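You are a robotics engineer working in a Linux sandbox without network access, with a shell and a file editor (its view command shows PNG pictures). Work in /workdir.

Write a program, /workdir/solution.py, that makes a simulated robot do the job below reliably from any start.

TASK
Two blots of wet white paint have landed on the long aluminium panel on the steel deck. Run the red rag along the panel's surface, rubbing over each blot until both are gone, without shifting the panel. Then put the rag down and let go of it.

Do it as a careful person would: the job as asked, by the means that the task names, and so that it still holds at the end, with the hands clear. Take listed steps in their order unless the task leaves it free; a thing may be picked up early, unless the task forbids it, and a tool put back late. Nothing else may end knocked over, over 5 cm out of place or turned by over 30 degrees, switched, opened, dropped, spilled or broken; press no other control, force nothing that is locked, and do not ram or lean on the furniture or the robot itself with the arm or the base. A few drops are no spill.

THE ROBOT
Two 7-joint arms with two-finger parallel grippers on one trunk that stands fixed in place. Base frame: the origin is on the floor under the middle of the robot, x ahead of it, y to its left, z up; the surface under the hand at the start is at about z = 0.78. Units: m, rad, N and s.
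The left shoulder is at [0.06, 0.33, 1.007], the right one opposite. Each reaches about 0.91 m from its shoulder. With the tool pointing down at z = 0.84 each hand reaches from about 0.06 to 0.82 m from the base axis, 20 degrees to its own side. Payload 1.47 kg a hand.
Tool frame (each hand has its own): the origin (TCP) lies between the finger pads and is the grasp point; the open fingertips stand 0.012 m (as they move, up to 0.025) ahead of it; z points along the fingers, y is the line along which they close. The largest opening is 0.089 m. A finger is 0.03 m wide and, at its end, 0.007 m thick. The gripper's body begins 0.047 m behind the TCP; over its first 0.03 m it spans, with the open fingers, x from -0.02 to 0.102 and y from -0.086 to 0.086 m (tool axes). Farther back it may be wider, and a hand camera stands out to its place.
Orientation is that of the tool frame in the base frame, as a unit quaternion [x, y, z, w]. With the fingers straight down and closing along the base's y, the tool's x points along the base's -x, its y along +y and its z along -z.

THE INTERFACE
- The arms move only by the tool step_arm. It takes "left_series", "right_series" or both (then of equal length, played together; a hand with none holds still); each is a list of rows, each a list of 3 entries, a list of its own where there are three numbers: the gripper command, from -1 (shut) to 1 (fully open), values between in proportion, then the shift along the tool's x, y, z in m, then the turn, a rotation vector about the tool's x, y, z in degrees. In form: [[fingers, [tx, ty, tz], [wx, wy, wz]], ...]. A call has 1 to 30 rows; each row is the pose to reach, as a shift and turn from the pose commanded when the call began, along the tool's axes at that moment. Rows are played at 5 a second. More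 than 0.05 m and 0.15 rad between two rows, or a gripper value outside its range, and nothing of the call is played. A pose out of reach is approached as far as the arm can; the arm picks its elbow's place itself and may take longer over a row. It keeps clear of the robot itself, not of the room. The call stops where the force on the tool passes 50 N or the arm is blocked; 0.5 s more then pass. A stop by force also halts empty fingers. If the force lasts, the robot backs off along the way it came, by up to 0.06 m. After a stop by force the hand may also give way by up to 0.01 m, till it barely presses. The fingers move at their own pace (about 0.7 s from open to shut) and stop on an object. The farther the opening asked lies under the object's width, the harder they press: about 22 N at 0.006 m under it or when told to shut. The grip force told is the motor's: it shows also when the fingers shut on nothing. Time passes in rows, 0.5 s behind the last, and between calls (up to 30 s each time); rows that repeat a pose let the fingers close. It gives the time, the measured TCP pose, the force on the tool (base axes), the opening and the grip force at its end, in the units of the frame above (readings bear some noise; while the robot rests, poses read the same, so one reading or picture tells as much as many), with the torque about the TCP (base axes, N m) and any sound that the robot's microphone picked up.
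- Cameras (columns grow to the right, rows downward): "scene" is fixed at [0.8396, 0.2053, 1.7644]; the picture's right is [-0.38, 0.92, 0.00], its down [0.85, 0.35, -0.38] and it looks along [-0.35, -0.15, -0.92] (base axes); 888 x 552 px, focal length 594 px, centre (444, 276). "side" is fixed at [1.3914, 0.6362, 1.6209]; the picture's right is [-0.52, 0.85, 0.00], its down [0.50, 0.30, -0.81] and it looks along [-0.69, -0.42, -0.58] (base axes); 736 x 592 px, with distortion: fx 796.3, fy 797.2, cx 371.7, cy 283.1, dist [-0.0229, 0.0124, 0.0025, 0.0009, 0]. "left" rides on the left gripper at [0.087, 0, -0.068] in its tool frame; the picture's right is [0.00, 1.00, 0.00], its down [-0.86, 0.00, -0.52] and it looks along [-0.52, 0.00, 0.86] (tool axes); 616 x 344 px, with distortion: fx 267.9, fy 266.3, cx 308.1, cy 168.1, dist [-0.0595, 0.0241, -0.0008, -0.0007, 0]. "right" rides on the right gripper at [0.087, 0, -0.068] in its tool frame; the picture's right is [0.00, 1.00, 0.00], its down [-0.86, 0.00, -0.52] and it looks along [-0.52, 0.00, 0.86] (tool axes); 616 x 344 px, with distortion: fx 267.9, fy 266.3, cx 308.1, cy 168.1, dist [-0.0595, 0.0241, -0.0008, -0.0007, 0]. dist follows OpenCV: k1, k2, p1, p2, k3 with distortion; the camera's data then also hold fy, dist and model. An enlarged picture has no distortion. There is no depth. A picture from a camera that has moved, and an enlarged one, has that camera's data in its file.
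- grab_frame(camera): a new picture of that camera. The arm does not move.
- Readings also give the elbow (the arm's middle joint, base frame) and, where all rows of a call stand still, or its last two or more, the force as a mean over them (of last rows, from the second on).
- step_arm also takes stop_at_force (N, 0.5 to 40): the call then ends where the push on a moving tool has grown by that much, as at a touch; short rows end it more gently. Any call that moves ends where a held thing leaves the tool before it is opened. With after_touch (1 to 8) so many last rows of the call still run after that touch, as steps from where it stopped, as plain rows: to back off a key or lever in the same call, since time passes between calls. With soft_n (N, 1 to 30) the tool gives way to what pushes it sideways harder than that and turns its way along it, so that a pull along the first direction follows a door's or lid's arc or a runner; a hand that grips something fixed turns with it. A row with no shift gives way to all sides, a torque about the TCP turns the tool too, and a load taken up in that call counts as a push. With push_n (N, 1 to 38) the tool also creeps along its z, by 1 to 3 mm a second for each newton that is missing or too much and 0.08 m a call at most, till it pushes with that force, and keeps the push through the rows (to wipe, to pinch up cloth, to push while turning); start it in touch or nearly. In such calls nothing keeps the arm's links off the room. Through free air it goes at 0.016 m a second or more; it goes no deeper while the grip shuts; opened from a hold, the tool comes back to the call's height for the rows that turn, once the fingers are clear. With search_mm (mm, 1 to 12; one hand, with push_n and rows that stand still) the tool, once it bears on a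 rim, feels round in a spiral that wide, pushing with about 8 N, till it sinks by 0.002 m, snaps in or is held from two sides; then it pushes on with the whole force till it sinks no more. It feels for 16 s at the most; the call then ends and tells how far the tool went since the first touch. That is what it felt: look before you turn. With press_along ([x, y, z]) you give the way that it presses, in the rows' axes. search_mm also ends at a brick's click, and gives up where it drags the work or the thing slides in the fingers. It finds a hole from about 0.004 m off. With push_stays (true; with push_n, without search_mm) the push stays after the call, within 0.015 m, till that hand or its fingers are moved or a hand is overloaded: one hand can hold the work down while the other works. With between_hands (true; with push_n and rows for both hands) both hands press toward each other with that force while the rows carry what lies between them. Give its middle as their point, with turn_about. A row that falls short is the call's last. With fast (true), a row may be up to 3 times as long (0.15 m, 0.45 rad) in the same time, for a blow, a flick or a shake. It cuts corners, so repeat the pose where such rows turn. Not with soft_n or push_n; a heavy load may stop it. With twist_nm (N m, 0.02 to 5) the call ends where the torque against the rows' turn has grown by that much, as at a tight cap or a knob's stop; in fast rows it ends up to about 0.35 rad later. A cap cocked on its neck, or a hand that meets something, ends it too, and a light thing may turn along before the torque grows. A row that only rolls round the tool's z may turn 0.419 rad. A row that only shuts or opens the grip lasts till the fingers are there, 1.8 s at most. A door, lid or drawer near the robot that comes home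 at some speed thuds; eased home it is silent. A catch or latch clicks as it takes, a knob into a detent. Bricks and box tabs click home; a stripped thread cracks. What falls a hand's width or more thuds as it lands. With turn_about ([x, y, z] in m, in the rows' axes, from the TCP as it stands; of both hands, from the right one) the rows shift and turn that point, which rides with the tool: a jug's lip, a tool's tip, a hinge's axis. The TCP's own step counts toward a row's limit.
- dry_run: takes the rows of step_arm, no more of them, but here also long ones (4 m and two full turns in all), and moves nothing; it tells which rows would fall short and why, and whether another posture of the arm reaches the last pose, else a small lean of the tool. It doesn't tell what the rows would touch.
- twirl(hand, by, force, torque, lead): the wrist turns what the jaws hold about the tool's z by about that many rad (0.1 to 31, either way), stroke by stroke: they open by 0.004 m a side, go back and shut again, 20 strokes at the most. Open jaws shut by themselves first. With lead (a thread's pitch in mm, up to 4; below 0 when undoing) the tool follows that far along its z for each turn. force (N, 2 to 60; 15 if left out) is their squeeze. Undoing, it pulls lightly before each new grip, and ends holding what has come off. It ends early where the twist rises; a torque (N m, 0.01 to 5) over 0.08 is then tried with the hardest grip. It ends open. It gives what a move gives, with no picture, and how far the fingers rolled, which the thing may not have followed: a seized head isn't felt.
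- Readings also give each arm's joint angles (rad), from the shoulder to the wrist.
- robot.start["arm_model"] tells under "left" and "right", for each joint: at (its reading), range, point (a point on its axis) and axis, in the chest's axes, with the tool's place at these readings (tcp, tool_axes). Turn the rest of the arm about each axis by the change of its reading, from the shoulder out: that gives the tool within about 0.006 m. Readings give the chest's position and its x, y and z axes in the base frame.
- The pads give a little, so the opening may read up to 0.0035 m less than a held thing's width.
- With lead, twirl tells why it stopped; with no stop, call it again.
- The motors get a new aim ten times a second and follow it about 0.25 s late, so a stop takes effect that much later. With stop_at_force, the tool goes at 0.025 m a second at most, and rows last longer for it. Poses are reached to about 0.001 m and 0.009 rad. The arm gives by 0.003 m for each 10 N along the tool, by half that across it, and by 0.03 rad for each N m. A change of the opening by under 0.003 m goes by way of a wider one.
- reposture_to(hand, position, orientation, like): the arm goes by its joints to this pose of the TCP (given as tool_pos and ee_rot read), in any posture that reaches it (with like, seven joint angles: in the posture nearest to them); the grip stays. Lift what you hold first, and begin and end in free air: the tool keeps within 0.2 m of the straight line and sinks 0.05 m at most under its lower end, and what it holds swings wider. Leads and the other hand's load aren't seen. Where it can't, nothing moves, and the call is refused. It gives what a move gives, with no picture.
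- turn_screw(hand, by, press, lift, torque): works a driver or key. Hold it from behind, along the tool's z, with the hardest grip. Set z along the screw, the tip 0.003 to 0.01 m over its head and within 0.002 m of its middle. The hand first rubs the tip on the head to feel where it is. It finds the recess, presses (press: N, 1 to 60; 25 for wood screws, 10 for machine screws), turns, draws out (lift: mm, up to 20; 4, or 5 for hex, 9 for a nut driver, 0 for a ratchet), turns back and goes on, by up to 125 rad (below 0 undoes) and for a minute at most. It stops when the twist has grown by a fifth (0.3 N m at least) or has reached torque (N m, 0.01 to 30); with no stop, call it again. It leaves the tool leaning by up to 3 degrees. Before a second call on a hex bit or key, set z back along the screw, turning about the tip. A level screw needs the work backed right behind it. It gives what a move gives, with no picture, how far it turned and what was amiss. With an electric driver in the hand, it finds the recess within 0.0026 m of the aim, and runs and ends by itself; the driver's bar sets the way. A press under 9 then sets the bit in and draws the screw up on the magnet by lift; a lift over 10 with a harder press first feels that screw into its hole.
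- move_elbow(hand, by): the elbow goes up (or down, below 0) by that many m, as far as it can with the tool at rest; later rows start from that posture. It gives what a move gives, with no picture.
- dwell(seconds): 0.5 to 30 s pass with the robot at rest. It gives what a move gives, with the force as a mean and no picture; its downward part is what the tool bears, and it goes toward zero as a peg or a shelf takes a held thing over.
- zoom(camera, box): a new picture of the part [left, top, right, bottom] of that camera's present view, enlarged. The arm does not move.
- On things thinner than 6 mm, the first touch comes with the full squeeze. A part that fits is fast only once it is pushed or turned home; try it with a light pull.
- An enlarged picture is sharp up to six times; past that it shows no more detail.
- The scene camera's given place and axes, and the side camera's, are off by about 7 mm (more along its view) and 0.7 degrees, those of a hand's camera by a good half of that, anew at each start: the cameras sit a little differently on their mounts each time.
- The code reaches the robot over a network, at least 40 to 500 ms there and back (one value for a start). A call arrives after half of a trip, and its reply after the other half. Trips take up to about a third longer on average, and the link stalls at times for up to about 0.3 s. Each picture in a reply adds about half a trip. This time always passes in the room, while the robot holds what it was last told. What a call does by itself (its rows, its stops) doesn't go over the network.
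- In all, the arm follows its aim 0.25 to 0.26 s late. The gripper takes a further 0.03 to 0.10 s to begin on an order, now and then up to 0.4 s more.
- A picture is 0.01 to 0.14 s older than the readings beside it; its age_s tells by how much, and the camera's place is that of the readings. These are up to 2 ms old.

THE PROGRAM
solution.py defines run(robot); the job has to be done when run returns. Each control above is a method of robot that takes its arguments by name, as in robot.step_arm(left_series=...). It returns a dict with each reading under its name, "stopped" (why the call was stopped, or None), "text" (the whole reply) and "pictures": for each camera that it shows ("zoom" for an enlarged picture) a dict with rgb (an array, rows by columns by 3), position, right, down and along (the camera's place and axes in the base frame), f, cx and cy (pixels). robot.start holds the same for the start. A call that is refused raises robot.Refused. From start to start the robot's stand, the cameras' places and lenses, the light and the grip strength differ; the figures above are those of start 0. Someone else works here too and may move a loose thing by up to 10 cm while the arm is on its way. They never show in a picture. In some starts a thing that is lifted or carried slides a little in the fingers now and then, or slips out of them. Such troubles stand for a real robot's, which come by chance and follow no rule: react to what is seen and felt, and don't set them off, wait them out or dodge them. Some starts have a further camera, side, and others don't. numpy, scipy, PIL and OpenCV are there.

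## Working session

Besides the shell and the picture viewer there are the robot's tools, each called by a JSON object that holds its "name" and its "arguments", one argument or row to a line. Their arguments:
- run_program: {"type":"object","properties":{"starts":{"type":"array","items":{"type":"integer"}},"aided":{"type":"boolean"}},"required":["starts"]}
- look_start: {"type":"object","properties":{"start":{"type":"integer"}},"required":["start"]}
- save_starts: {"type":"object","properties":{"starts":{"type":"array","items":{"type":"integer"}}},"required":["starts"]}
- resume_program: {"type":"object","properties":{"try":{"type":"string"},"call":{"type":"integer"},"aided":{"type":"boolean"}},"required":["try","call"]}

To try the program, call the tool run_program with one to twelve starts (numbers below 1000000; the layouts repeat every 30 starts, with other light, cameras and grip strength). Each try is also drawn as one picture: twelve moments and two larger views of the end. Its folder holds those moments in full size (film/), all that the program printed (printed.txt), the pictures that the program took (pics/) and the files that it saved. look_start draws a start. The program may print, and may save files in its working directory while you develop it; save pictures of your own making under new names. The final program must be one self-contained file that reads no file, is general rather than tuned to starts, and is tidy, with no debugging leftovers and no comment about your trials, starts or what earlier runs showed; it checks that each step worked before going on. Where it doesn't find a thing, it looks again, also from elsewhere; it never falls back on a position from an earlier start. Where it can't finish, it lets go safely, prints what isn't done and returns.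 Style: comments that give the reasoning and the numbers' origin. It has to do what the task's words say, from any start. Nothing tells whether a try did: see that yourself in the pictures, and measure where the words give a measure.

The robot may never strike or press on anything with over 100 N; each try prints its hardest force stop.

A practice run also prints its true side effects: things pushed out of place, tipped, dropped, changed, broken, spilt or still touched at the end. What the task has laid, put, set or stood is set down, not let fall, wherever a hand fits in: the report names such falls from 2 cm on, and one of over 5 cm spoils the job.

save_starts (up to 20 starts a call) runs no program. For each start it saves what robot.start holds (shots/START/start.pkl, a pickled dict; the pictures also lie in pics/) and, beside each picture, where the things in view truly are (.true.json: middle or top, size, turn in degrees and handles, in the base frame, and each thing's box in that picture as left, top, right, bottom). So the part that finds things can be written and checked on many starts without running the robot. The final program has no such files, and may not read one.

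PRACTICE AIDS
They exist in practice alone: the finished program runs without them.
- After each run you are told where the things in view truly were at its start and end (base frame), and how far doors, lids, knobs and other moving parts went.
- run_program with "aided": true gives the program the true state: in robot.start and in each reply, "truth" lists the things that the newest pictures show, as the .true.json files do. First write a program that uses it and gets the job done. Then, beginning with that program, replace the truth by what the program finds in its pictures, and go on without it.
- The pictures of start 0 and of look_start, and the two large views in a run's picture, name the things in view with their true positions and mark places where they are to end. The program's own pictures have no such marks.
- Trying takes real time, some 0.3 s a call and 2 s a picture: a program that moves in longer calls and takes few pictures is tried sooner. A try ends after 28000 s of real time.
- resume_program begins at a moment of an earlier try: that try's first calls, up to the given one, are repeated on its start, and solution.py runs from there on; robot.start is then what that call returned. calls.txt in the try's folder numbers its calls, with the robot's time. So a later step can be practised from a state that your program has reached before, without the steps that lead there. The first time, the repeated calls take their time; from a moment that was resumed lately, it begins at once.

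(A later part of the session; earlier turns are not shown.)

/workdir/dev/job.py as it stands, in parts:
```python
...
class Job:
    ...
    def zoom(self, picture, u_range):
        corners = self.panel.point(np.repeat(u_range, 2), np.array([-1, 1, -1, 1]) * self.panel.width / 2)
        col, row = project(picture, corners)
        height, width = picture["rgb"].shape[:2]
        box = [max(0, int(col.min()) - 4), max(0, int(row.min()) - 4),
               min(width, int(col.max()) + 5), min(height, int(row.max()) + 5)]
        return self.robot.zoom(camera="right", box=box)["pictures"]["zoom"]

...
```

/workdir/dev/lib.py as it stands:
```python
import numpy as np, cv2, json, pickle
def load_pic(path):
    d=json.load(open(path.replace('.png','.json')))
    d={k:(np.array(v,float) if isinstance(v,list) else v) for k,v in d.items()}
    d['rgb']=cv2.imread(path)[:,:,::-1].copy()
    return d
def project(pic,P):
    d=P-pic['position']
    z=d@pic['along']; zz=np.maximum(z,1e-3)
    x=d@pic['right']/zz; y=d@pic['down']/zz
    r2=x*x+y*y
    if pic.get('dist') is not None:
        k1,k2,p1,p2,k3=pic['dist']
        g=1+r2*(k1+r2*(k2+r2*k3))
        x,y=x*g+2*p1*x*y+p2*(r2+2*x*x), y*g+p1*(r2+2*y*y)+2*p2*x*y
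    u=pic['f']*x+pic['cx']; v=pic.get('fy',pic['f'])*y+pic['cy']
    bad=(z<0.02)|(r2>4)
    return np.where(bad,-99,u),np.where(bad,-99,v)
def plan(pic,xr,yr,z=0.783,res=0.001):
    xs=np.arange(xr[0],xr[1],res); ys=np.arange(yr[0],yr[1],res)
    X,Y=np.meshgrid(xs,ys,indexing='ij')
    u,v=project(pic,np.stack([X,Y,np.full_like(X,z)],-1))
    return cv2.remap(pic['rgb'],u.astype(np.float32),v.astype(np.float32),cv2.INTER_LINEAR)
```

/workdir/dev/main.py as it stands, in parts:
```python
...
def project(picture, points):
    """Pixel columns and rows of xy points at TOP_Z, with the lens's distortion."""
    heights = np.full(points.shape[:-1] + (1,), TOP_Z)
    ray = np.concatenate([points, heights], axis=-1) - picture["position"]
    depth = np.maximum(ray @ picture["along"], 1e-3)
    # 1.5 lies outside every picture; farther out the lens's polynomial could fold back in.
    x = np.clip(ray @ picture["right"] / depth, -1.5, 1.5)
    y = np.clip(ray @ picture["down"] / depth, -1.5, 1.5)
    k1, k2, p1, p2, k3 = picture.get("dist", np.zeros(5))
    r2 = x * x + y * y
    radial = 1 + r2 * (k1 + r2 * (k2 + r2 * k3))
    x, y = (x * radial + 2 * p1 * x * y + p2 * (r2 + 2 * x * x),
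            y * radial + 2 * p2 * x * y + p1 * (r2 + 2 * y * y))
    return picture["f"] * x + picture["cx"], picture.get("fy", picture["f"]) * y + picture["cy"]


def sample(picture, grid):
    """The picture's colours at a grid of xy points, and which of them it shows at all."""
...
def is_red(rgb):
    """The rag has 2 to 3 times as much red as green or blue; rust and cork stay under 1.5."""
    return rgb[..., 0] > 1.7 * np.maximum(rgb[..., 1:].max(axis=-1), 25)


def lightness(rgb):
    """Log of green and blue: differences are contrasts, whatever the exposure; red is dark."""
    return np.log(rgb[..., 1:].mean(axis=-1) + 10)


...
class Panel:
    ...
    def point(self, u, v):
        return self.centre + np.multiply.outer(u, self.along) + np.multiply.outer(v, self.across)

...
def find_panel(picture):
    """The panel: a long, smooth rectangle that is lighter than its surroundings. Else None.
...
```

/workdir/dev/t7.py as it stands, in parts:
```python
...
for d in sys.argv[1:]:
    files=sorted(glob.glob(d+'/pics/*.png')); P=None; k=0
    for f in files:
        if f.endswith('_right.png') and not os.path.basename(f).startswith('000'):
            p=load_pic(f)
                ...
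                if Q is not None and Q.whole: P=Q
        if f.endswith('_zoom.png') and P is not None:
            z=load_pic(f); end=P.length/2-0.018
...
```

{"name": "run_program", "arguments": {
  "starts": [1031,2042,3053,4064,5075,6086]
}}

```text
start 1031: the program ran to its end; ended at 260 s after 124 calls; force stops 0; side effects: none; picture: runs/014_start1031/film.png
truly, at the start (base frame, m): rag middle [0.702, 0.178, 0.783]; aluminium sheet middle [0.62, -0.3, 0.781], turned 0.0 degrees; steel test plate middle [0.5, 0.35, 0.783], turned -87.0 degrees; steel test plate middle [0.5, 0.495, 0.783], turned -94.0 degrees
truly, at the end (base frame, m): rag middle [0.565, 0.15, 0.793]; steel test plate middle [0.5, 0.495, 0.783], turned -94.0 degrees; steel test plate middle [0.5, 0.35, 0.783], turned -87.0 degrees; aluminium sheet middle [0.62, -0.3, 0.781], turned 0.0 degrees; small offcut middle [0.501, 0.65, 0.787], turned -40.0 degrees; scrap tin middle [0.5, 0.67, 0.802], turned -88.0 degrees; small offcut middle [0.461, 0.691, 0.787], turned -90.0 degrees; small offcut middle [0.543, 0.689, 0.787], turned 10.0 degrees
truly, parts that move: near left strap turns from 0 (shut) to 50 (open) degrees: 0 at the start, 0 to 0 on the way, 0 at the end; degreaser spray bottle trigger turns from 0 (shut) to 20 (open) degrees: -0 at the start, -0 to -0 on the way, -0 at the end; near right strap turns from 0 (shut) to 50 (open) degrees: -0 at the start, -0 to -0 on the way, -0 at the end
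Done: no paint is left to be seen, and the rag lies beside the panel.

start 2042: the program ran to its end; ended at 161 s after 79 calls; force stops 0; side effects: none; picture: runs/014_start2042/film.png
truly, at the start (base frame, m): rag middle [0.652, 0.178, 0.783]; aluminium sheet middle [0.57, -0.3, 0.781], turned 0.0 degrees; steel test plate middle [0.45, 0.35, 0.783], turned -87.0 degrees; near left strap middle [0.877, -0.116, 0.805], turned to 0.0 degrees (shut 0.0, open 50.0); near left strap nut middle [0.892, -0.093, 0.812], turned -90.0 degrees; steel test plate middle [0.45, 0.495, 0.783], turned -94.0 degrees; degreaser spray bottle middle [0.92, 0.35, 0.892], turned -120.0 degrees; degreaser spray bottle trigger middle [0.935, 0.376, 0.96], turned to -0.0 degrees (shut 0.0, open 20.0); near right strap middle [0.887, -0.479, 0.805], turned to -0.0 degrees (shut 0.0, open 50.0)
truly, at the end (base frame, m): rag middle [0.543, 0.149, 0.792]; steel test plate middle [0.45, 0.495, 0.783], turned -94.0 degrees; steel test plate middle [0.45, 0.35, 0.783], turned -87.0 degrees; aluminium sheet middle [0.57, -0.3, 0.781], turned 0.0 degrees; small offcut middle [0.451, 0.65, 0.787], turned -40.0 degrees; scrap tin middle [0.45, 0.67, 0.802], turned -88.0 degrees; small offcut middle [0.411, 0.691, 0.787], turned -90.0 degrees; small offcut middle [0.493, 0.689, 0.787], turned 10.0 degrees; quench pot middle [0.61, 0.68, 0.835], turned -90.0 degrees
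truly, parts that move: near left strap turns from 0 (shut) to 50 (open) degrees: 0 at the start, 0 to 0 on the way, 0 at the end; degreaser spray bottle trigger turns from 0 (shut) to 20 (open) degrees: -0 at the start, -0 to -0 on the way, -0 at the end; near right strap turns from 0 (shut) to 50 (open) degrees: -0 at the start, -0 to -0 on the way, -0 at the end
Done: no paint is left to be seen, and the rag lies beside the panel.

start 3053: the program ran to its end; ended at 316 s after 151 calls; force stops 0; side effects: none; picture: runs/014_start3053/film.png
truly, at the start (base frame, m): rag middle [0.702, 0.178, 0.783]; steel test plate middle [0.5, 0.35, 0.783], turned -87.0 degrees; aluminium sheet middle [0.62, -0.3, 0.781], turned 0.0 degrees; steel test plate middle [0.5, 0.495, 0.783], turned -94.0 degrees
truly, at the end (base frame, m): rag middle [0.523, 0.173, 0.795]; steel test plate middle [0.5, 0.495, 0.783], turned -94.0 degrees; steel test plate middle [0.5, 0.35, 0.783], turned -87.0 degrees; aluminium sheet middle [0.62, -0.3, 0.781], turned 0.0 degrees; small offcut middle [0.501, 0.65, 0.787], turned -40.0 degrees; scrap tin middle [0.5, 0.67, 0.802], turned -88.0 degrees; small offcut middle [0.461, 0.691, 0.787], turned -90.0 degrees; small offcut middle [0.543, 0.689, 0.787], turned 10.0 degrees
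truly, parts that move: near left strap turns from 0 (shut) to 50 (open) degrees: 0 at the start, 0 to 0 on the way, 0 at the end; near right strap turns from 0 (shut) to 50 (open) degrees: -0 at the start, -0 to -0 on the way, -0 at the end
Done: no paint is left to be seen, and the rag lies beside the panel.

start 4064: the program ran to its end; ended at 275 s after 123 calls; force stops 0; side effects: none; picture: runs/014_start4064/film.png
truly, at the start (base frame, m): rag middle [0.652, 0.178, 0.783]; aluminium sheet middle [0.57, -0.3, 0.781], turned 0.0 degrees; steel test plate middle [0.45, 0.35, 0.783], turned -87.0 degrees
truly, at the end (base frame, m): rag middle [0.556, 0.152, 0.792]; steel test plate middle [0.45, 0.495, 0.783], turned -94.0 degrees; steel test plate middle [0.45, 0.35, 0.783], turned -87.0 degrees; aluminium sheet middle [0.57, -0.3, 0.781], turned 0.0 degrees; small offcut middle [0.451, 0.65, 0.787], turned -40.0 degrees; scrap tin middle [0.45, 0.67, 0.802], turned -88.0 degrees; small offcut middle [0.411, 0.691, 0.787], turned -90.0 degrees; small offcut middle [0.493, 0.689, 0.787], turned 10.0 degrees; quench pot middle [0.61, 0.68, 0.835], turned -90.0 degrees
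truly, parts that move: near left strap turns from 0 (shut) to 50 (open) degrees: 0 at the start, 0 to 0 on the way, 0 at the end; degreaser spray bottle trigger turns from 0 (shut) to 20 (open) degrees: -0 at the start, -0 to -0 on the way, -0 at the end
Done: no paint is left to be seen, and the rag lies beside the panel.

start 5075: the program ran to its end; ended at 258 s after 120 calls; force stops 0; side effects: none; picture: runs/014_start5075/film.png
truly, at the start (base frame, m): rag middle [0.652, 0.128, 0.783]; aluminium sheet middle [0.57, -0.35, 0.781], turned 0.0 degrees; steel test plate middle [0.45, 0.3, 0.783], turned -87.0 degrees; steel test plate middle [0.45, 0.445, 0.783], turned -94.0 degrees
truly, at the end (base frame, m): rag middle [0.583, 0.136, 0.795]; steel test plate middle [0.45, 0.445, 0.783], turned -94.0 degrees; steel test plate middle [0.45, 0.3, 0.783], turned -87.0 degrees; small offcut middle [0.451, 0.6, 0.787], turned -40.0 degrees; scrap tin middle [0.45, 0.62, 0.802], turned -88.0 degrees; aluminium sheet middle [0.57, -0.35, 0.781], turned 0.0 degrees; small offcut middle [0.493, 0.639, 0.787], turned 10.0 degrees; quench pot middle [0.61, 0.63, 0.835], turned -90.0 degrees
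truly, parts that move: near left strap turns from 0 (shut) to 50 (open) degrees: 0 at the start, 0 to 0 on the way, 0 at the end; degreaser spray bottle trigger turns from 0 (shut) to 20 (open) degrees: -0 at the start, -0 to -0 on the way, -0 at the end; near right strap turns from 0 (shut) to 50 (open) degrees: -0 at the start, -0 to -0 on the way, -0 at the end
Done: no paint is left to be seen, and the rag lies beside the panel.

start 6086: the program ran to its end; ended at 270 s after 138 calls; force stops 0; side effects: none; picture: runs/014_start6086/film.png
truly, at the start (base frame, m): rag middle [0.652, 0.178, 0.783]; aluminium sheet middle [0.57, -0.3, 0.781], turned 0.0 degrees; steel test plate middle [0.45, 0.35, 0.783], turned -87.0 degrees; near right strap middle [0.887, -0.479, 0.805], turned to -0.0 degrees (shut 0.0, open 50.0); near left strap middle [0.877, -0.116, 0.805], turned to 0.0 degrees (shut 0.0, open 50.0); near right strap nut middle [0.906, -0.499, 0.812], turned -90.0 degrees; near left strap nut middle [0.892, -0.093, 0.812], turned -90.0 degrees; steel test plate middle [0.45, 0.495, 0.783], turned -94.0 degrees
truly, at the end (base frame, m): rag middle [0.53, 0.166, 0.801]; steel test plate middle [0.45, 0.495, 0.783], turned -94.0 degrees; steel test plate middle [0.45, 0.35, 0.783], turned -87.0 degrees; aluminium sheet middle [0.57, -0.3, 0.781], turned 0.0 degrees; small offcut middle [0.451, 0.65, 0.787], turned -40.0 degrees; scrap tin middle [0.45, 0.67, 0.802], turned -88.0 degrees; small offcut middle [0.411, 0.691, 0.787], turned -90.0 degrees; small offcut middle [0.493, 0.689, 0.787], turned 10.0 degrees; quench pot middle [0.61, 0.68, 0.835], turned -90.0 degrees
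truly, parts that move: near right strap turns from 0 (shut) to 50 (open) degrees: -0 at the start, -0 to -0 on the way, -0 at the end; near left strap turns from 0 (shut) to 50 (open) degrees: 0 at the start, 0 to 0 on the way, 0 at the end; degreaser spray bottle trigger turns from 0 (shut) to 20 (open) degrees: -0 at the start, -0 to -0 on the way, -0 at the end
Done: no paint is left to be seen, and the rag lies beside the panel.
```

```bash
cd /workdir && md5sum solution.py dev/main.py && python3 dev/judge.py runs/014*
```

```text
93f02e7652eaea12e30180a045fbba83  solution.py
93f02e7652eaea12e30180a045fbba83  dev/main.py
014_start1031 | edges moved: left +0.00mm(n=56), right hidden, far +0.00mm(n=207), near +0.00mm(n=218) | zooms 6 | Done: no paint is left to be seen, and the rag lies beside t
014_start2042 | edges moved: left +0.00mm(n=55), right hidden, far +0.00mm(n=205), near +0.00mm(n=188) | zooms 4 | Done: no paint is left to be seen, and the rag lies beside t
014_start3053 | edges moved: left +0.00mm(n=53), right +0.00mm(n=53), far +0.00mm(n=212), near +0.00mm(n=212) | zooms 6 | Done: no paint is left to be seen, and the rag lies beside t
014_start4064 | edges moved: left +0.00mm(n=47), right hidden, far +0.00mm(n=131), near +0.00mm(n=215) | zooms 6 | Done: no paint is left to be seen, and the rag lies beside t
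014_start5075 | edges moved: left +0.25mm(n=19), right +0.00mm(n=32), far +0.00mm(n=217), near +0.00mm(n=137) | zooms 6 | Done: no paint is left to be seen, and the rag lies beside t
014_start6086 | edges moved: left +0.00mm(n=54), right hidden, far +0.00mm(n=191), near +0.00mm(n=197) | zooms 6 | Done: no paint is left to be seen, and the rag lies beside t
```

View /workdir/v.png

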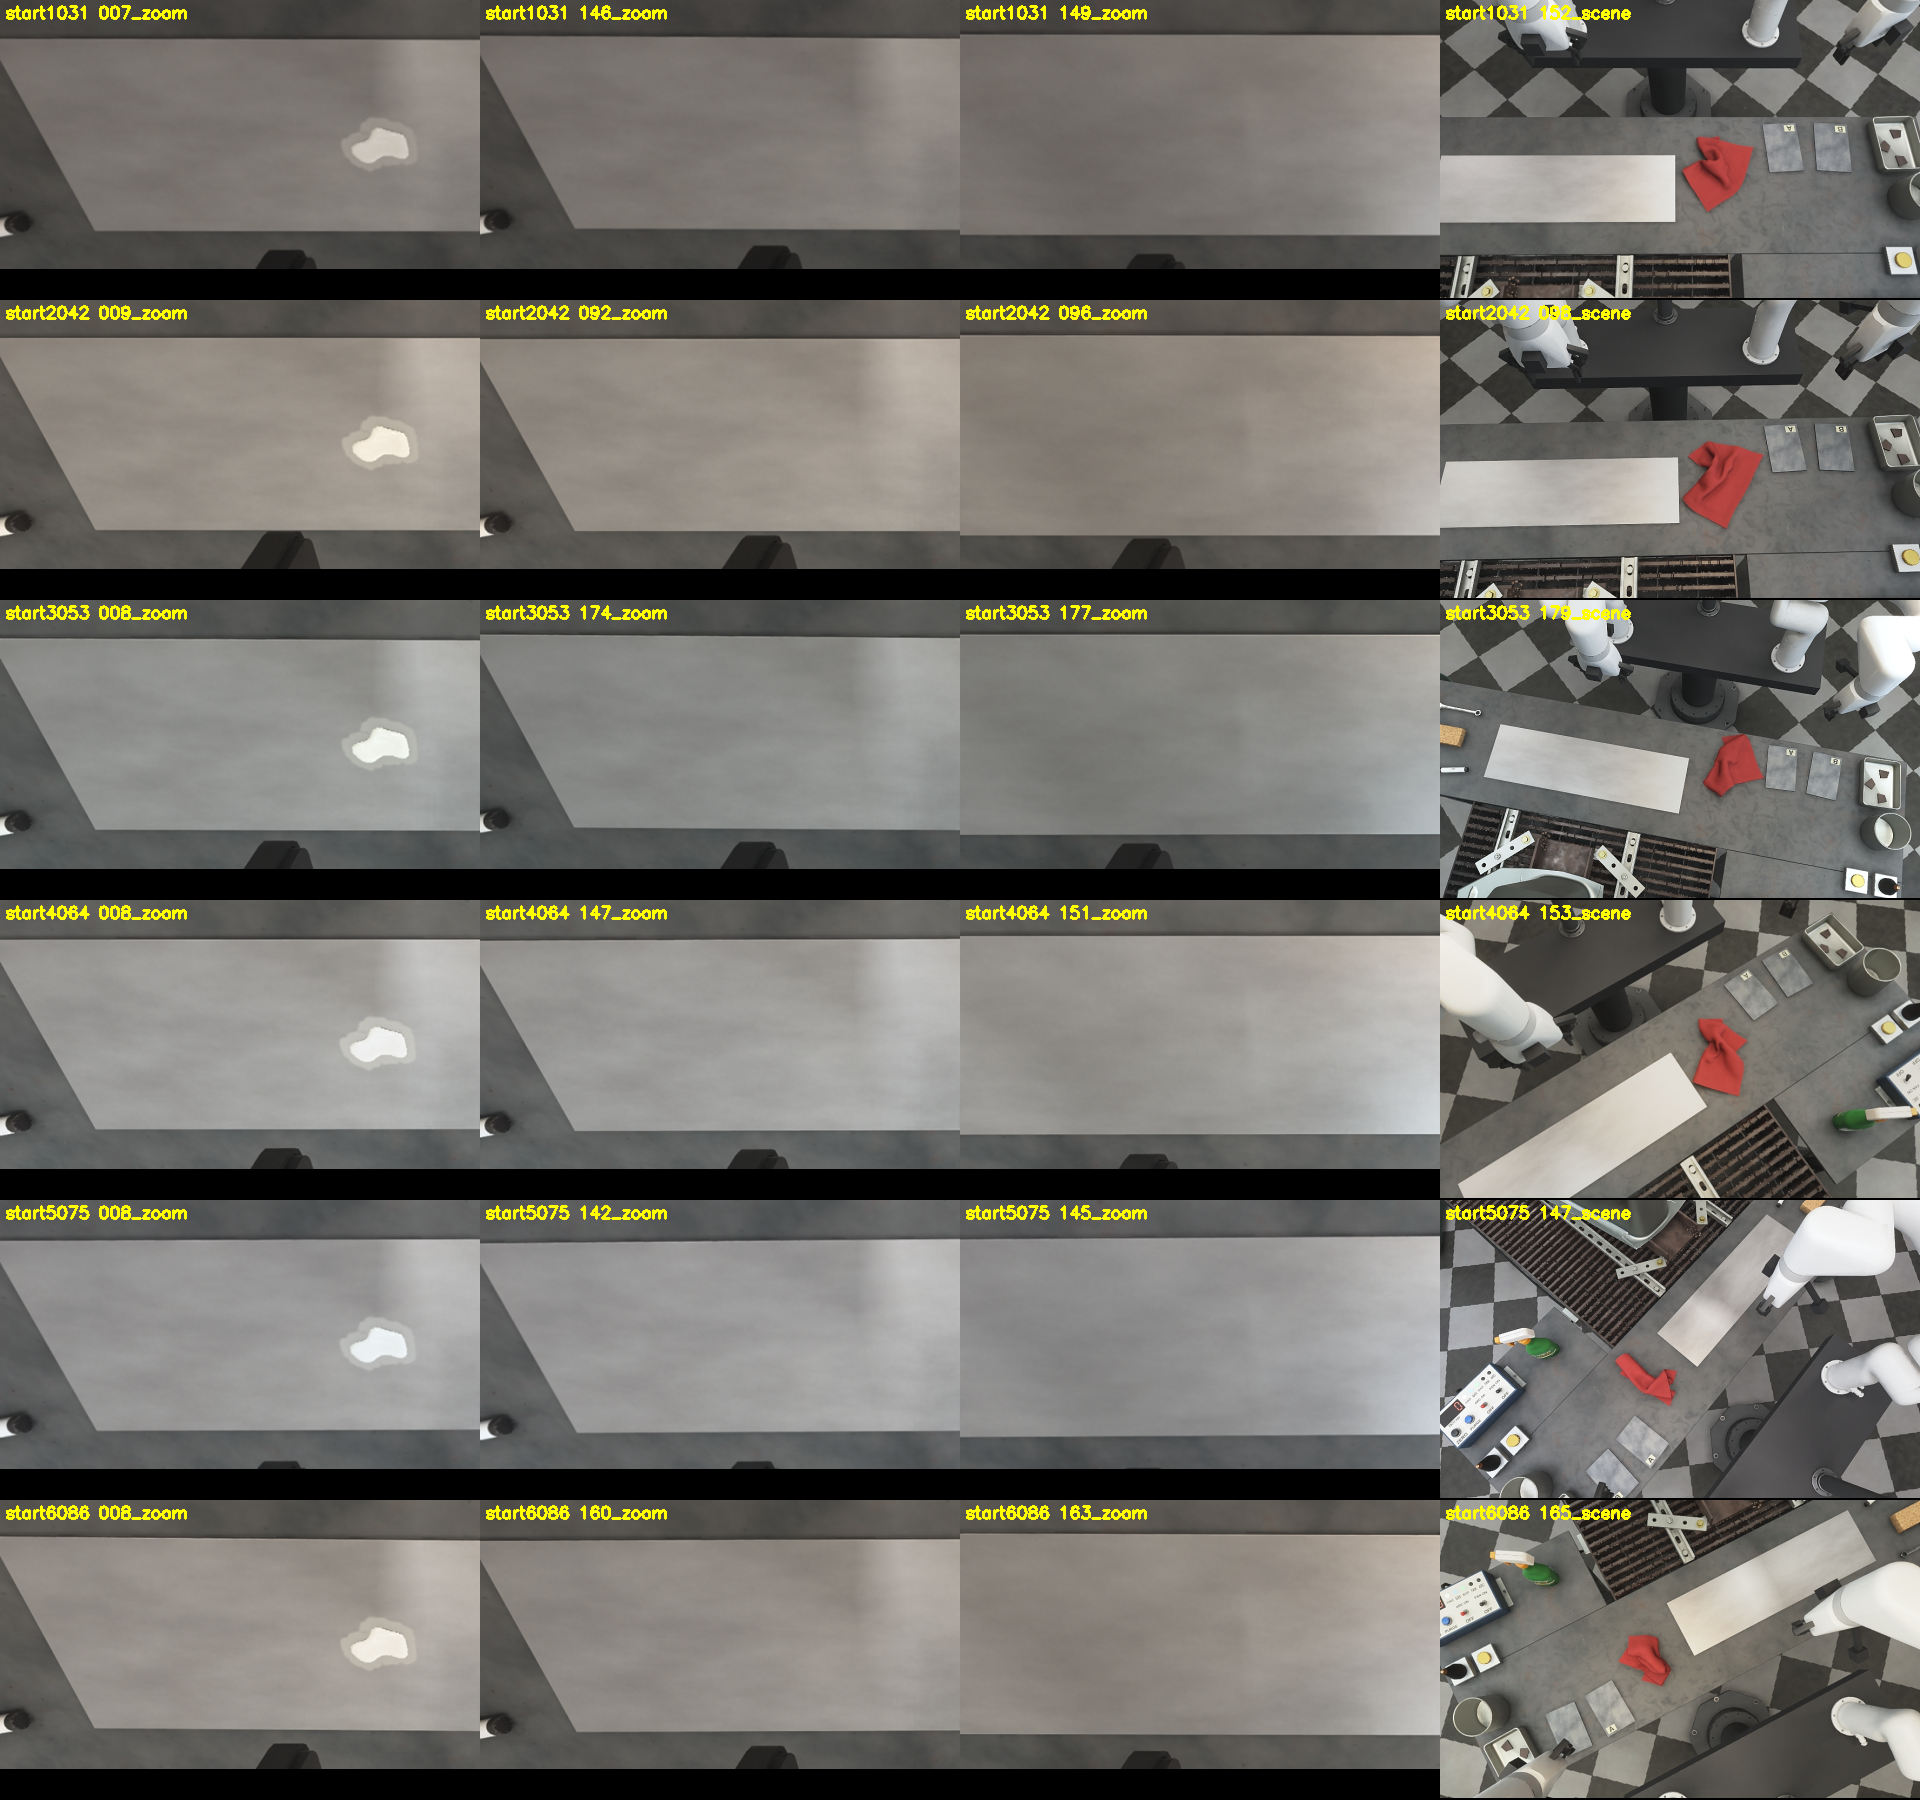

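{"name": "run_program", "arguments": {
  "starts": [7002,8007,9014,10009,11008,12013]
}}

```text
start 7002: the program ran to its end; ended at 288 s after 134 calls; force stops 0; side effects: none; picture: runs/015_start7002/film.png
truly, at the start (base frame, m): rag middle [0.652, 0.228, 0.783]; steel test plate middle [0.45, 0.4, 0.783], turned -87.0 degrees; aluminium sheet middle [0.57, -0.25, 0.781], turned 0.0 degrees; steel test plate middle [0.45, 0.545, 0.783], turned -94.0 degrees
truly, at the end (base frame, m): rag middle [0.456, 0.198, 0.793]; steel test plate middle [0.45, 0.4, 0.783], turned -87.0 degrees; steel test plate middle [0.45, 0.545, 0.783], turned -94.0 degrees; aluminium sheet middle [0.57, -0.25, 0.781], turned 0.0 degrees; small offcut middle [0.451, 0.7, 0.787], turned -40.0 degrees; scrap tin middle [0.45, 0.72, 0.802], turned -88.0 degrees
truly, parts that move: near left strap turns from 0 (shut) to 50 (open) degrees: 0 at the start, 0 to 0 on the way, 0 at the end; near right strap turns from 0 (shut) to 50 (open) degrees: -0 at the start, -0 to -0 on the way, -0 at the end
Done: no paint is left to be seen, and the rag lies beside the panel.

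start 8007: the program ran to its end; ended at 266 s after 124 calls; force stops 0; side effects: none; picture: runs/015_start8007/film.png
truly, at the start (base frame, m): rag middle [0.702, 0.178, 0.783]; steel test plate middle [0.5, 0.35, 0.783], turned -87.0 degrees; aluminium sheet middle [0.62, -0.3, 0.781], turned 0.0 degrees; steel test plate middle [0.5, 0.495, 0.783], turned -94.0 degrees
truly, at the end (base frame, m): rag middle [0.55, 0.128, 0.793]; steel test plate middle [0.5, 0.495, 0.783], turned -94.0 degrees; steel test plate middle [0.5, 0.35, 0.783], turned -87.0 degrees; aluminium sheet middle [0.62, -0.3, 0.781], turned 0.0 degrees; small offcut middle [0.501, 0.65, 0.787], turned -40.0 degrees; scrap tin middle [0.5, 0.67, 0.802], turned -88.0 degrees; small offcut middle [0.461, 0.691, 0.787], turned -90.0 degrees; small offcut middle [0.543, 0.689, 0.787], turned 10.0 degrees
truly, parts that move: near left strap turns from 0 (shut) to 50 (open) degrees: 0 at the start, 0 to 0 on the way, 0 at the end; near right strap turns from 0 (shut) to 50 (open) degrees: -0 at the start, -0 to -0 on the way, -0 at the end
Done: no paint is left to be seen, and the rag lies beside the panel.

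start 9014: the program ran to its end; ended at 271 s after 126 calls; force stops 0; side effects: none; picture: runs/015_start9014/film.png
truly, at the start (base frame, m): rag middle [0.652, 0.178, 0.783]; aluminium sheet middle [0.57, -0.3, 0.781], turned 0.0 degrees; steel test plate middle [0.45, 0.35, 0.783], turned -87.0 degrees; steel test plate middle [0.45, 0.495, 0.783], turned -94.0 degrees
truly, at the end (base frame, m): rag middle [0.572, 0.133, 0.792]; steel test plate middle [0.45, 0.495, 0.783], turned -94.0 degrees; steel test plate middle [0.45, 0.35, 0.783], turned -87.0 degrees; aluminium sheet middle [0.57, -0.3, 0.781], turned 0.0 degrees; small offcut middle [0.451, 0.65, 0.787], turned -40.0 degrees; scrap tin middle [0.45, 0.67, 0.802], turned -88.0 degrees; small offcut middle [0.411, 0.691, 0.787], turned -90.0 degrees; small offcut middle [0.493, 0.689, 0.787], turned 10.0 degrees; quench pot middle [0.61, 0.68, 0.835], turned -90.0 degrees
truly, parts that move: degreaser spray bottle trigger turns from 0 (shut) to 20 (open) degrees: -0 at the start, -0 to -0 on the way, -0 at the end; near left strap turns from 0 (shut) to 50 (open) degrees: 0 at the start, 0 to 0 on the way, 0 at the end
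Done: no paint is left to be seen, and the rag lies beside the panel.

start 10009: the program ran to its end; ended at 268 s after 123 calls; force stops 0; side effects: none; picture: runs/015_start10009/film.png
truly, at the start (base frame, m): rag middle [0.702, 0.178, 0.783]; steel test plate middle [0.5, 0.35, 0.783], turned -87.0 degrees; aluminium sheet middle [0.62, -0.3, 0.781], turned 0.0 degrees; steel test plate middle [0.5, 0.495, 0.783], turned -94.0 degrees
truly, at the end (base frame, m): rag middle [0.547, 0.152, 0.799]; steel test plate middle [0.5, 0.495, 0.783], turned -94.0 degrees; steel test plate middle [0.5, 0.35, 0.783], turned -87.0 degrees; aluminium sheet middle [0.62, -0.3, 0.781], turned 0.0 degrees; small offcut middle [0.501, 0.65, 0.787], turned -40.0 degrees; scrap tin middle [0.5, 0.67, 0.802], turned -88.0 degrees; small offcut middle [0.461, 0.691, 0.787], turned -90.0 degrees; small offcut middle [0.543, 0.689, 0.787], turned 10.0 degrees
truly, parts that move: degreaser spray bottle trigger turns from 0 (shut) to 20 (open) degrees: -0 at the start, -0 to -0 on the way, -0 at the end; near left strap turns from 0 (shut) to 50 (open) degrees: 0 at the start, 0 to 0 on the way, 0 at the end; near right strap turns from 0 (shut) to 50 (open) degrees: -0 at the start, -0 to -0 on the way, -0 at the end
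Done: no paint is left to be seen, and the rag lies beside the panel.

start 11008: the program ran to its end; ended at 307 s after 136 calls; force stops 0; side effects: none; picture: runs/015_start11008/film.png
truly, at the start (base frame, m): rag middle [0.702, 0.178, 0.783]; aluminium sheet middle [0.62, -0.3, 0.781], turned 0.0 degrees; steel test plate middle [0.5, 0.35, 0.783], turned -87.0 degrees; steel test plate middle [0.5, 0.495, 0.783], turned -94.0 degrees
truly, at the end (base frame, m): rag middle [0.552, 0.147, 0.798]; steel test plate middle [0.5, 0.495, 0.783], turned -94.0 degrees; steel test plate middle [0.5, 0.35, 0.783], turned -87.0 degrees; aluminium sheet middle [0.62, -0.3, 0.781], turned 0.0 degrees; small offcut middle [0.501, 0.65, 0.787], turned -40.0 degrees; scrap tin middle [0.5, 0.67, 0.802], turned -88.0 degrees; small offcut middle [0.461, 0.691, 0.787], turned -90.0 degrees; small offcut middle [0.543, 0.689, 0.787], turned 10.0 degrees
truly, parts that move: near left strap turns from 0 (shut) to 50 (open) degrees: 0 at the start, 0 to 0 on the way, 0 at the end; degreaser spray bottle trigger turns from 0 (shut) to 20 (open) degrees: -0 at the start, -0 to -0 on the way, -0 at the end; near right strap turns from 0 (shut) to 50 (open) degrees: -0 at the start, -0 to -0 on the way, -0 at the end
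Done: no paint is left to be seen, and the rag lies beside the panel.

start 12013: the program ran to its end; ended at 224 s after 118 calls; force stops 0; side effects: none; picture: runs/015_start12013/film.png
truly, at the start (base frame, m): rag middle [0.652, 0.128, 0.783]; steel test plate middle [0.45, 0.3, 0.783], turned -87.0 degrees; aluminium sheet middle [0.57, -0.35, 0.781], turned 0.0 degrees; steel test plate middle [0.45, 0.445, 0.783], turned -94.0 degrees
truly, at the end (base frame, m): rag middle [0.607, 0.092, 0.791]; steel test plate middle [0.45, 0.445, 0.783], turned -94.0 degrees; steel test plate middle [0.45, 0.3, 0.783], turned -87.0 degrees; small offcut middle [0.451, 0.6, 0.787], turned -40.0 degrees; scrap tin middle [0.45, 0.62, 0.802], turned -88.0 degrees; small offcut middle [0.411, 0.641, 0.787], turned -90.0 degrees; aluminium sheet middle [0.57, -0.35, 0.781], turned 0.0 degrees; small offcut middle [0.493, 0.639, 0.787], turned 10.0 degrees; quench pot middle [0.61, 0.63, 0.835], turned -90.0 degrees
truly, parts that move: near left strap turns from 0 (shut) to 50 (open) degrees: 0 at the start, 0 to 0 on the way, 0 at the end; degreaser spray bottle trigger turns from 0 (shut) to 20 (open) degrees: -0 at the start, -0 to -0 on the way, -0 at the end
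Done: no paint is left to be seen, and the rag lies beside the panel.
```

```bash
cd /workdir && python3 dev/judge.py runs/015*
```

```text
015_start10009 | edges moved: left +0.00mm(n=55), right +0.00mm(n=55), far +0.00mm(n=215), near +0.00mm(n=215) | zooms 6 | Done: no paint is left to be seen, and the rag lies beside t
015_start11008 | edges moved: left +0.00mm(n=55), right +0.00mm(n=16), far +0.00mm(n=137), near +0.00mm(n=215) | zooms 6 | Done: no paint is left to be seen, and the rag lies beside t
015_start12013 | edges moved: left +0.00mm(n=52), right hidden, far +0.00mm(n=206), near +0.00mm(n=210) | zooms 6 | Done: no paint is left to be seen, and the rag lies beside t
015_start7002 | edges moved: left +0.00mm(n=53), right +0.00mm(n=43), far +0.00mm(n=212), near +0.00mm(n=212) | zooms 6 | Done: no paint is left to be seen, and the rag lies beside t
015_start8007 | edges moved: left +0.00mm(n=54), right +0.00mm(n=40), far +0.00mm(n=168), near +0.00mm(n=215) | zooms 6 | Done: no paint is left to be seen, and the rag lies beside t
015_start9014 | edges moved: left +0.00mm(n=48), right hidden, far hidden, near hidden | zooms 6 | Done: no paint is left to be seen, and the rag lies beside t
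```

View /workdir/v.png

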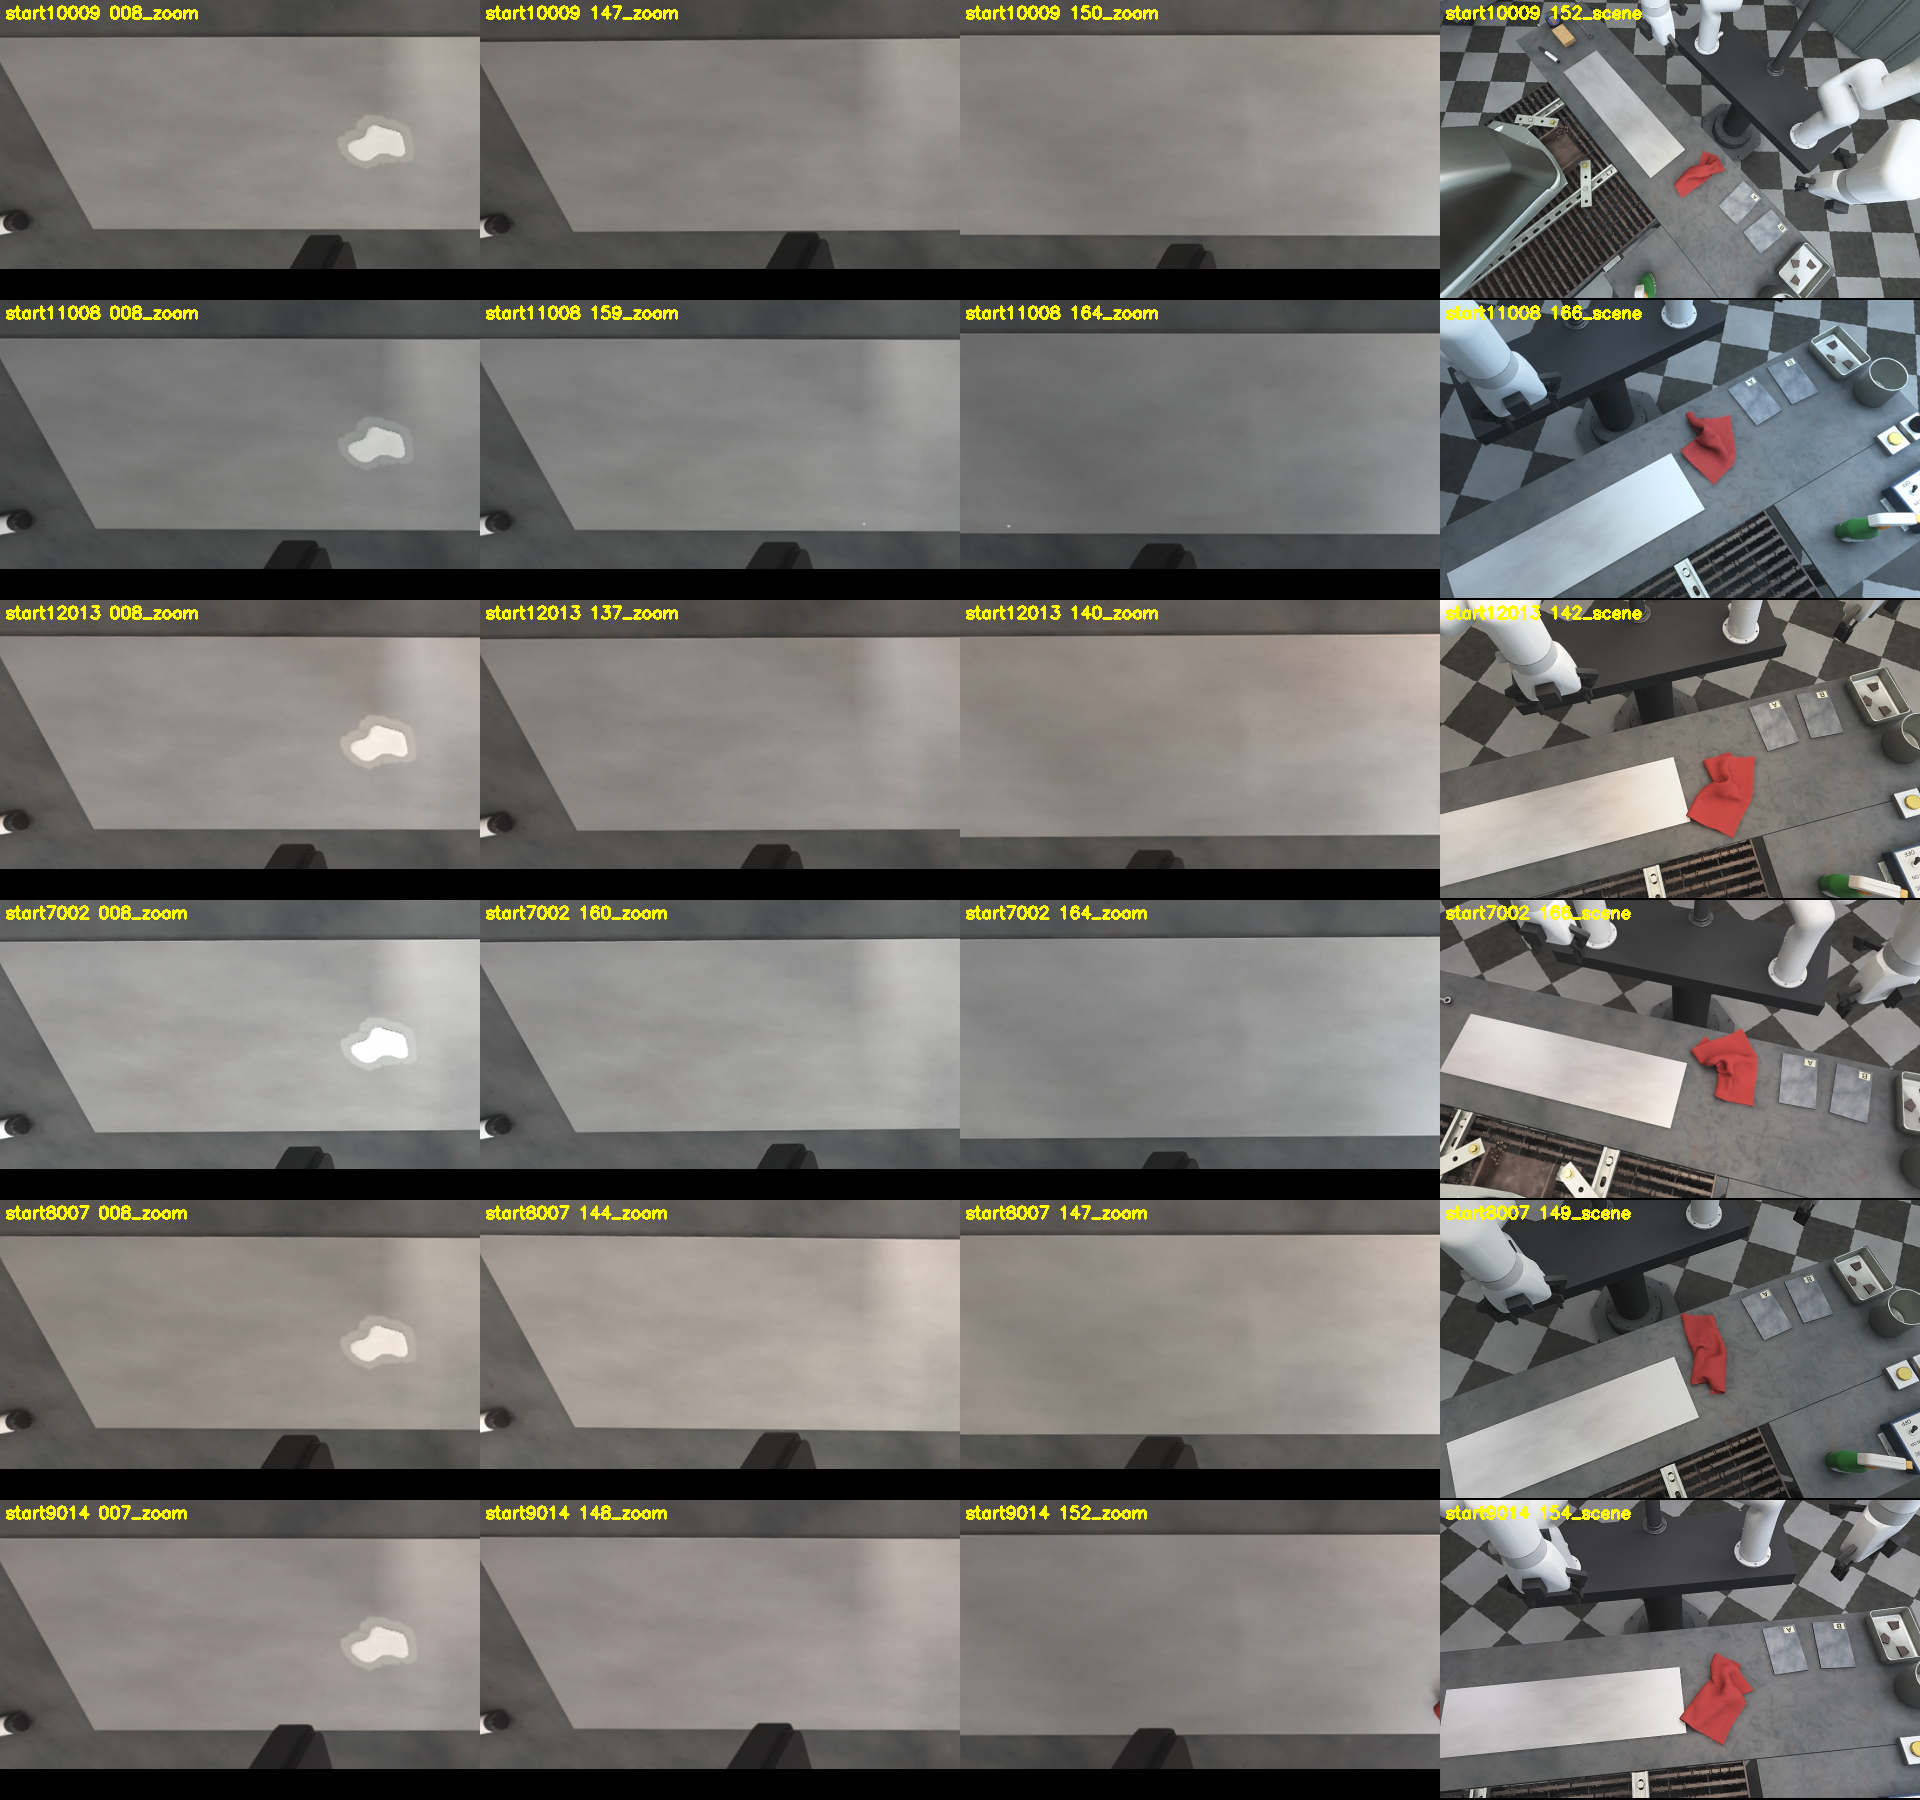

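```bash
cd /workdir && cat > dev/t8.py <<'EOF'
"""Point-like marks in the rim of the panel, in every zoom."""
import sys,glob,os
sys.path.insert(0,'dev')
from main import *
from lib import load_pic
tiles=[]
for d in sys.argv[1:]:
    files=sorted(glob.glob(d+'/pics/*.png')); P=None; k=0
    nz=sum(f.endswith('_zoom.png') for f in files)
    for f in files:
        if f.endswith('_right.png') and not os.path.basename(f).startswith('000'):
            p=load_pic(f)
            if p['position'][2]>1.17:
                Q=find_panel(p)
                if Q is not None and Q.whole: P=Q
        if f.endswith('_zoom.png') and P is not None:
            z=load_pic(f); end=P.length/2-0.018
            ur=(-end,0.02) if k%2==0 else (-0.02,end); k+=1
            step=0.0005
            v,u=np.meshgrid(np.arange(-P.width/2-0.004,P.width/2+0.004,step),np.arange(*ur,step),indexing='ij')
            rgb,seen=sample(z,P.point(u,v)); L=lightness(rgb)
            f1=ndimage.gaussian_filter(L,1.2)
            du=f1-ndimage.gaussian_filter(L,(1.2,5)); dv=f1-ndimage.gaussian_filter(L,(5,1.2))
            ok=ndimage.minimum_filter(seen&~is_red(rgb),25)
            rim=ok&(np.abs(v)>P.width/2-0.012)&(np.abs(v)<P.width/2-0.001)
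            m=np.minimum(du,dv)*rim
            i=np.unravel_index(m.argmax(),m.shape)
            # where the long edges show in this zoom
            g=ndimage.gaussian_filter1d(np.median(L,axis=1),2,order=1)
            e=(v[:40,0][g[:40].argmax()]+P.width/2, v[-40:,0][g[-40:].argmin()]-P.width/2)
            print(d[5:],os.path.basename(f)[:3],'last' if k>nz-2 else '    ',f'peak {m.max():.3f} at u={u[i]*1000:.0f} v={v[i]*1000:.0f} (half width {P.width*500:.0f}) edges off {e[0]*1000:+.1f} {e[1]*1000:+.1f}', '  <<<' if m.max()>0.03 else '')
            if m.max()>0.03:
                c,r=project(z,P.point(u[i],v[i])); im=cv2.getRectSubPix(np.ascontiguousarray(z['rgb'][:,:,::-1]),(60,60),(float(c),float(r)))
                im=cv2.resize(im,(300,300),interpolation=cv2.INTER_CUBIC); cv2.putText(im,d[5:]+' '+os.path.basename(f)[:3],(3,16),0,0.55,(0,255,255),2); tiles.append(im)
while len(tiles)%6: tiles.append(np.zeros((300,300,3),np.uint8))
cv2.imwrite('v.png',np.vstack([np.hstack(tiles[i:i+6]) for i in range(0,len(tiles),6)]))
EOF
python3 dev/t8.py runs/009* runs/01* > /tmp/t8.txt; grep '<<<' /tmp/t8.txt; wc -l /tmp/t8.txt; python3 - <<'EOF'
import re,numpy as np
L=open('/tmp/t8.txt').read().strip().split('\n')
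p=np.array([float(re.search(r'peak (\S+)',l)[1]) for l in L]); print('peaks pct',np.percentile(p,[50,80,90,95,99]))
e=np.array([[float(x) for x in re.search(r'edges off (\S+) (\S+)',l).groups()] for l in L]); print('edge offsets',e.min(0),e.max(0),e.std(0))
EOF
```

```text
011_start6 008      peak 0.217 at u=-215 v=94 (half width 96) edges off +0.5 +0.2   <<<
011_start6 011      peak 0.214 at u=4 v=94 (half width 96) edges off +0.5 +0.7   <<<
013_start100 092      peak 0.041 at u=-139 v=94 (half width 95) edges off +0.0 -0.1   <<<
015_start11008 091      peak 0.155 at u=-61 v=87 (half width 96) edges off +0.5 -0.8   <<<
015_start11008 159 last peak 0.150 at u=-61 v=86 (half width 97) edges off +0.0 -1.6   <<<
015_start9014 007      peak 0.236 at u=-166 v=94 (half width 96) edges off +0.0 -0.4   <<<
015_start9014 011      peak 0.197 at u=52 v=93 (half width 96) edges off -1.0 -1.4   <<<
015_start9014 089      peak 0.240 at u=-174 v=94 (half width 96) edges off +0.0 -0.5   <<<
015_start9014 092      peak 0.225 at u=91 v=93 (half width 96) edges off +0.0 -1.0   <<<
015_start9014 148 last peak 0.243 at u=-167 v=94 (half width 96) edges off +0.5 -0.1   <<<
015_start9014 152 last peak 0.223 at u=49 v=94 (half width 96) edges off +0.0 -0.6   <<<
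198 /tmp/t8.txt
peaks pct [0.011   0.017   0.019   0.05735 0.23612]
edge offsets [-2. -3.] [2.5 2.5] [0.77628415 0.85581326]
```

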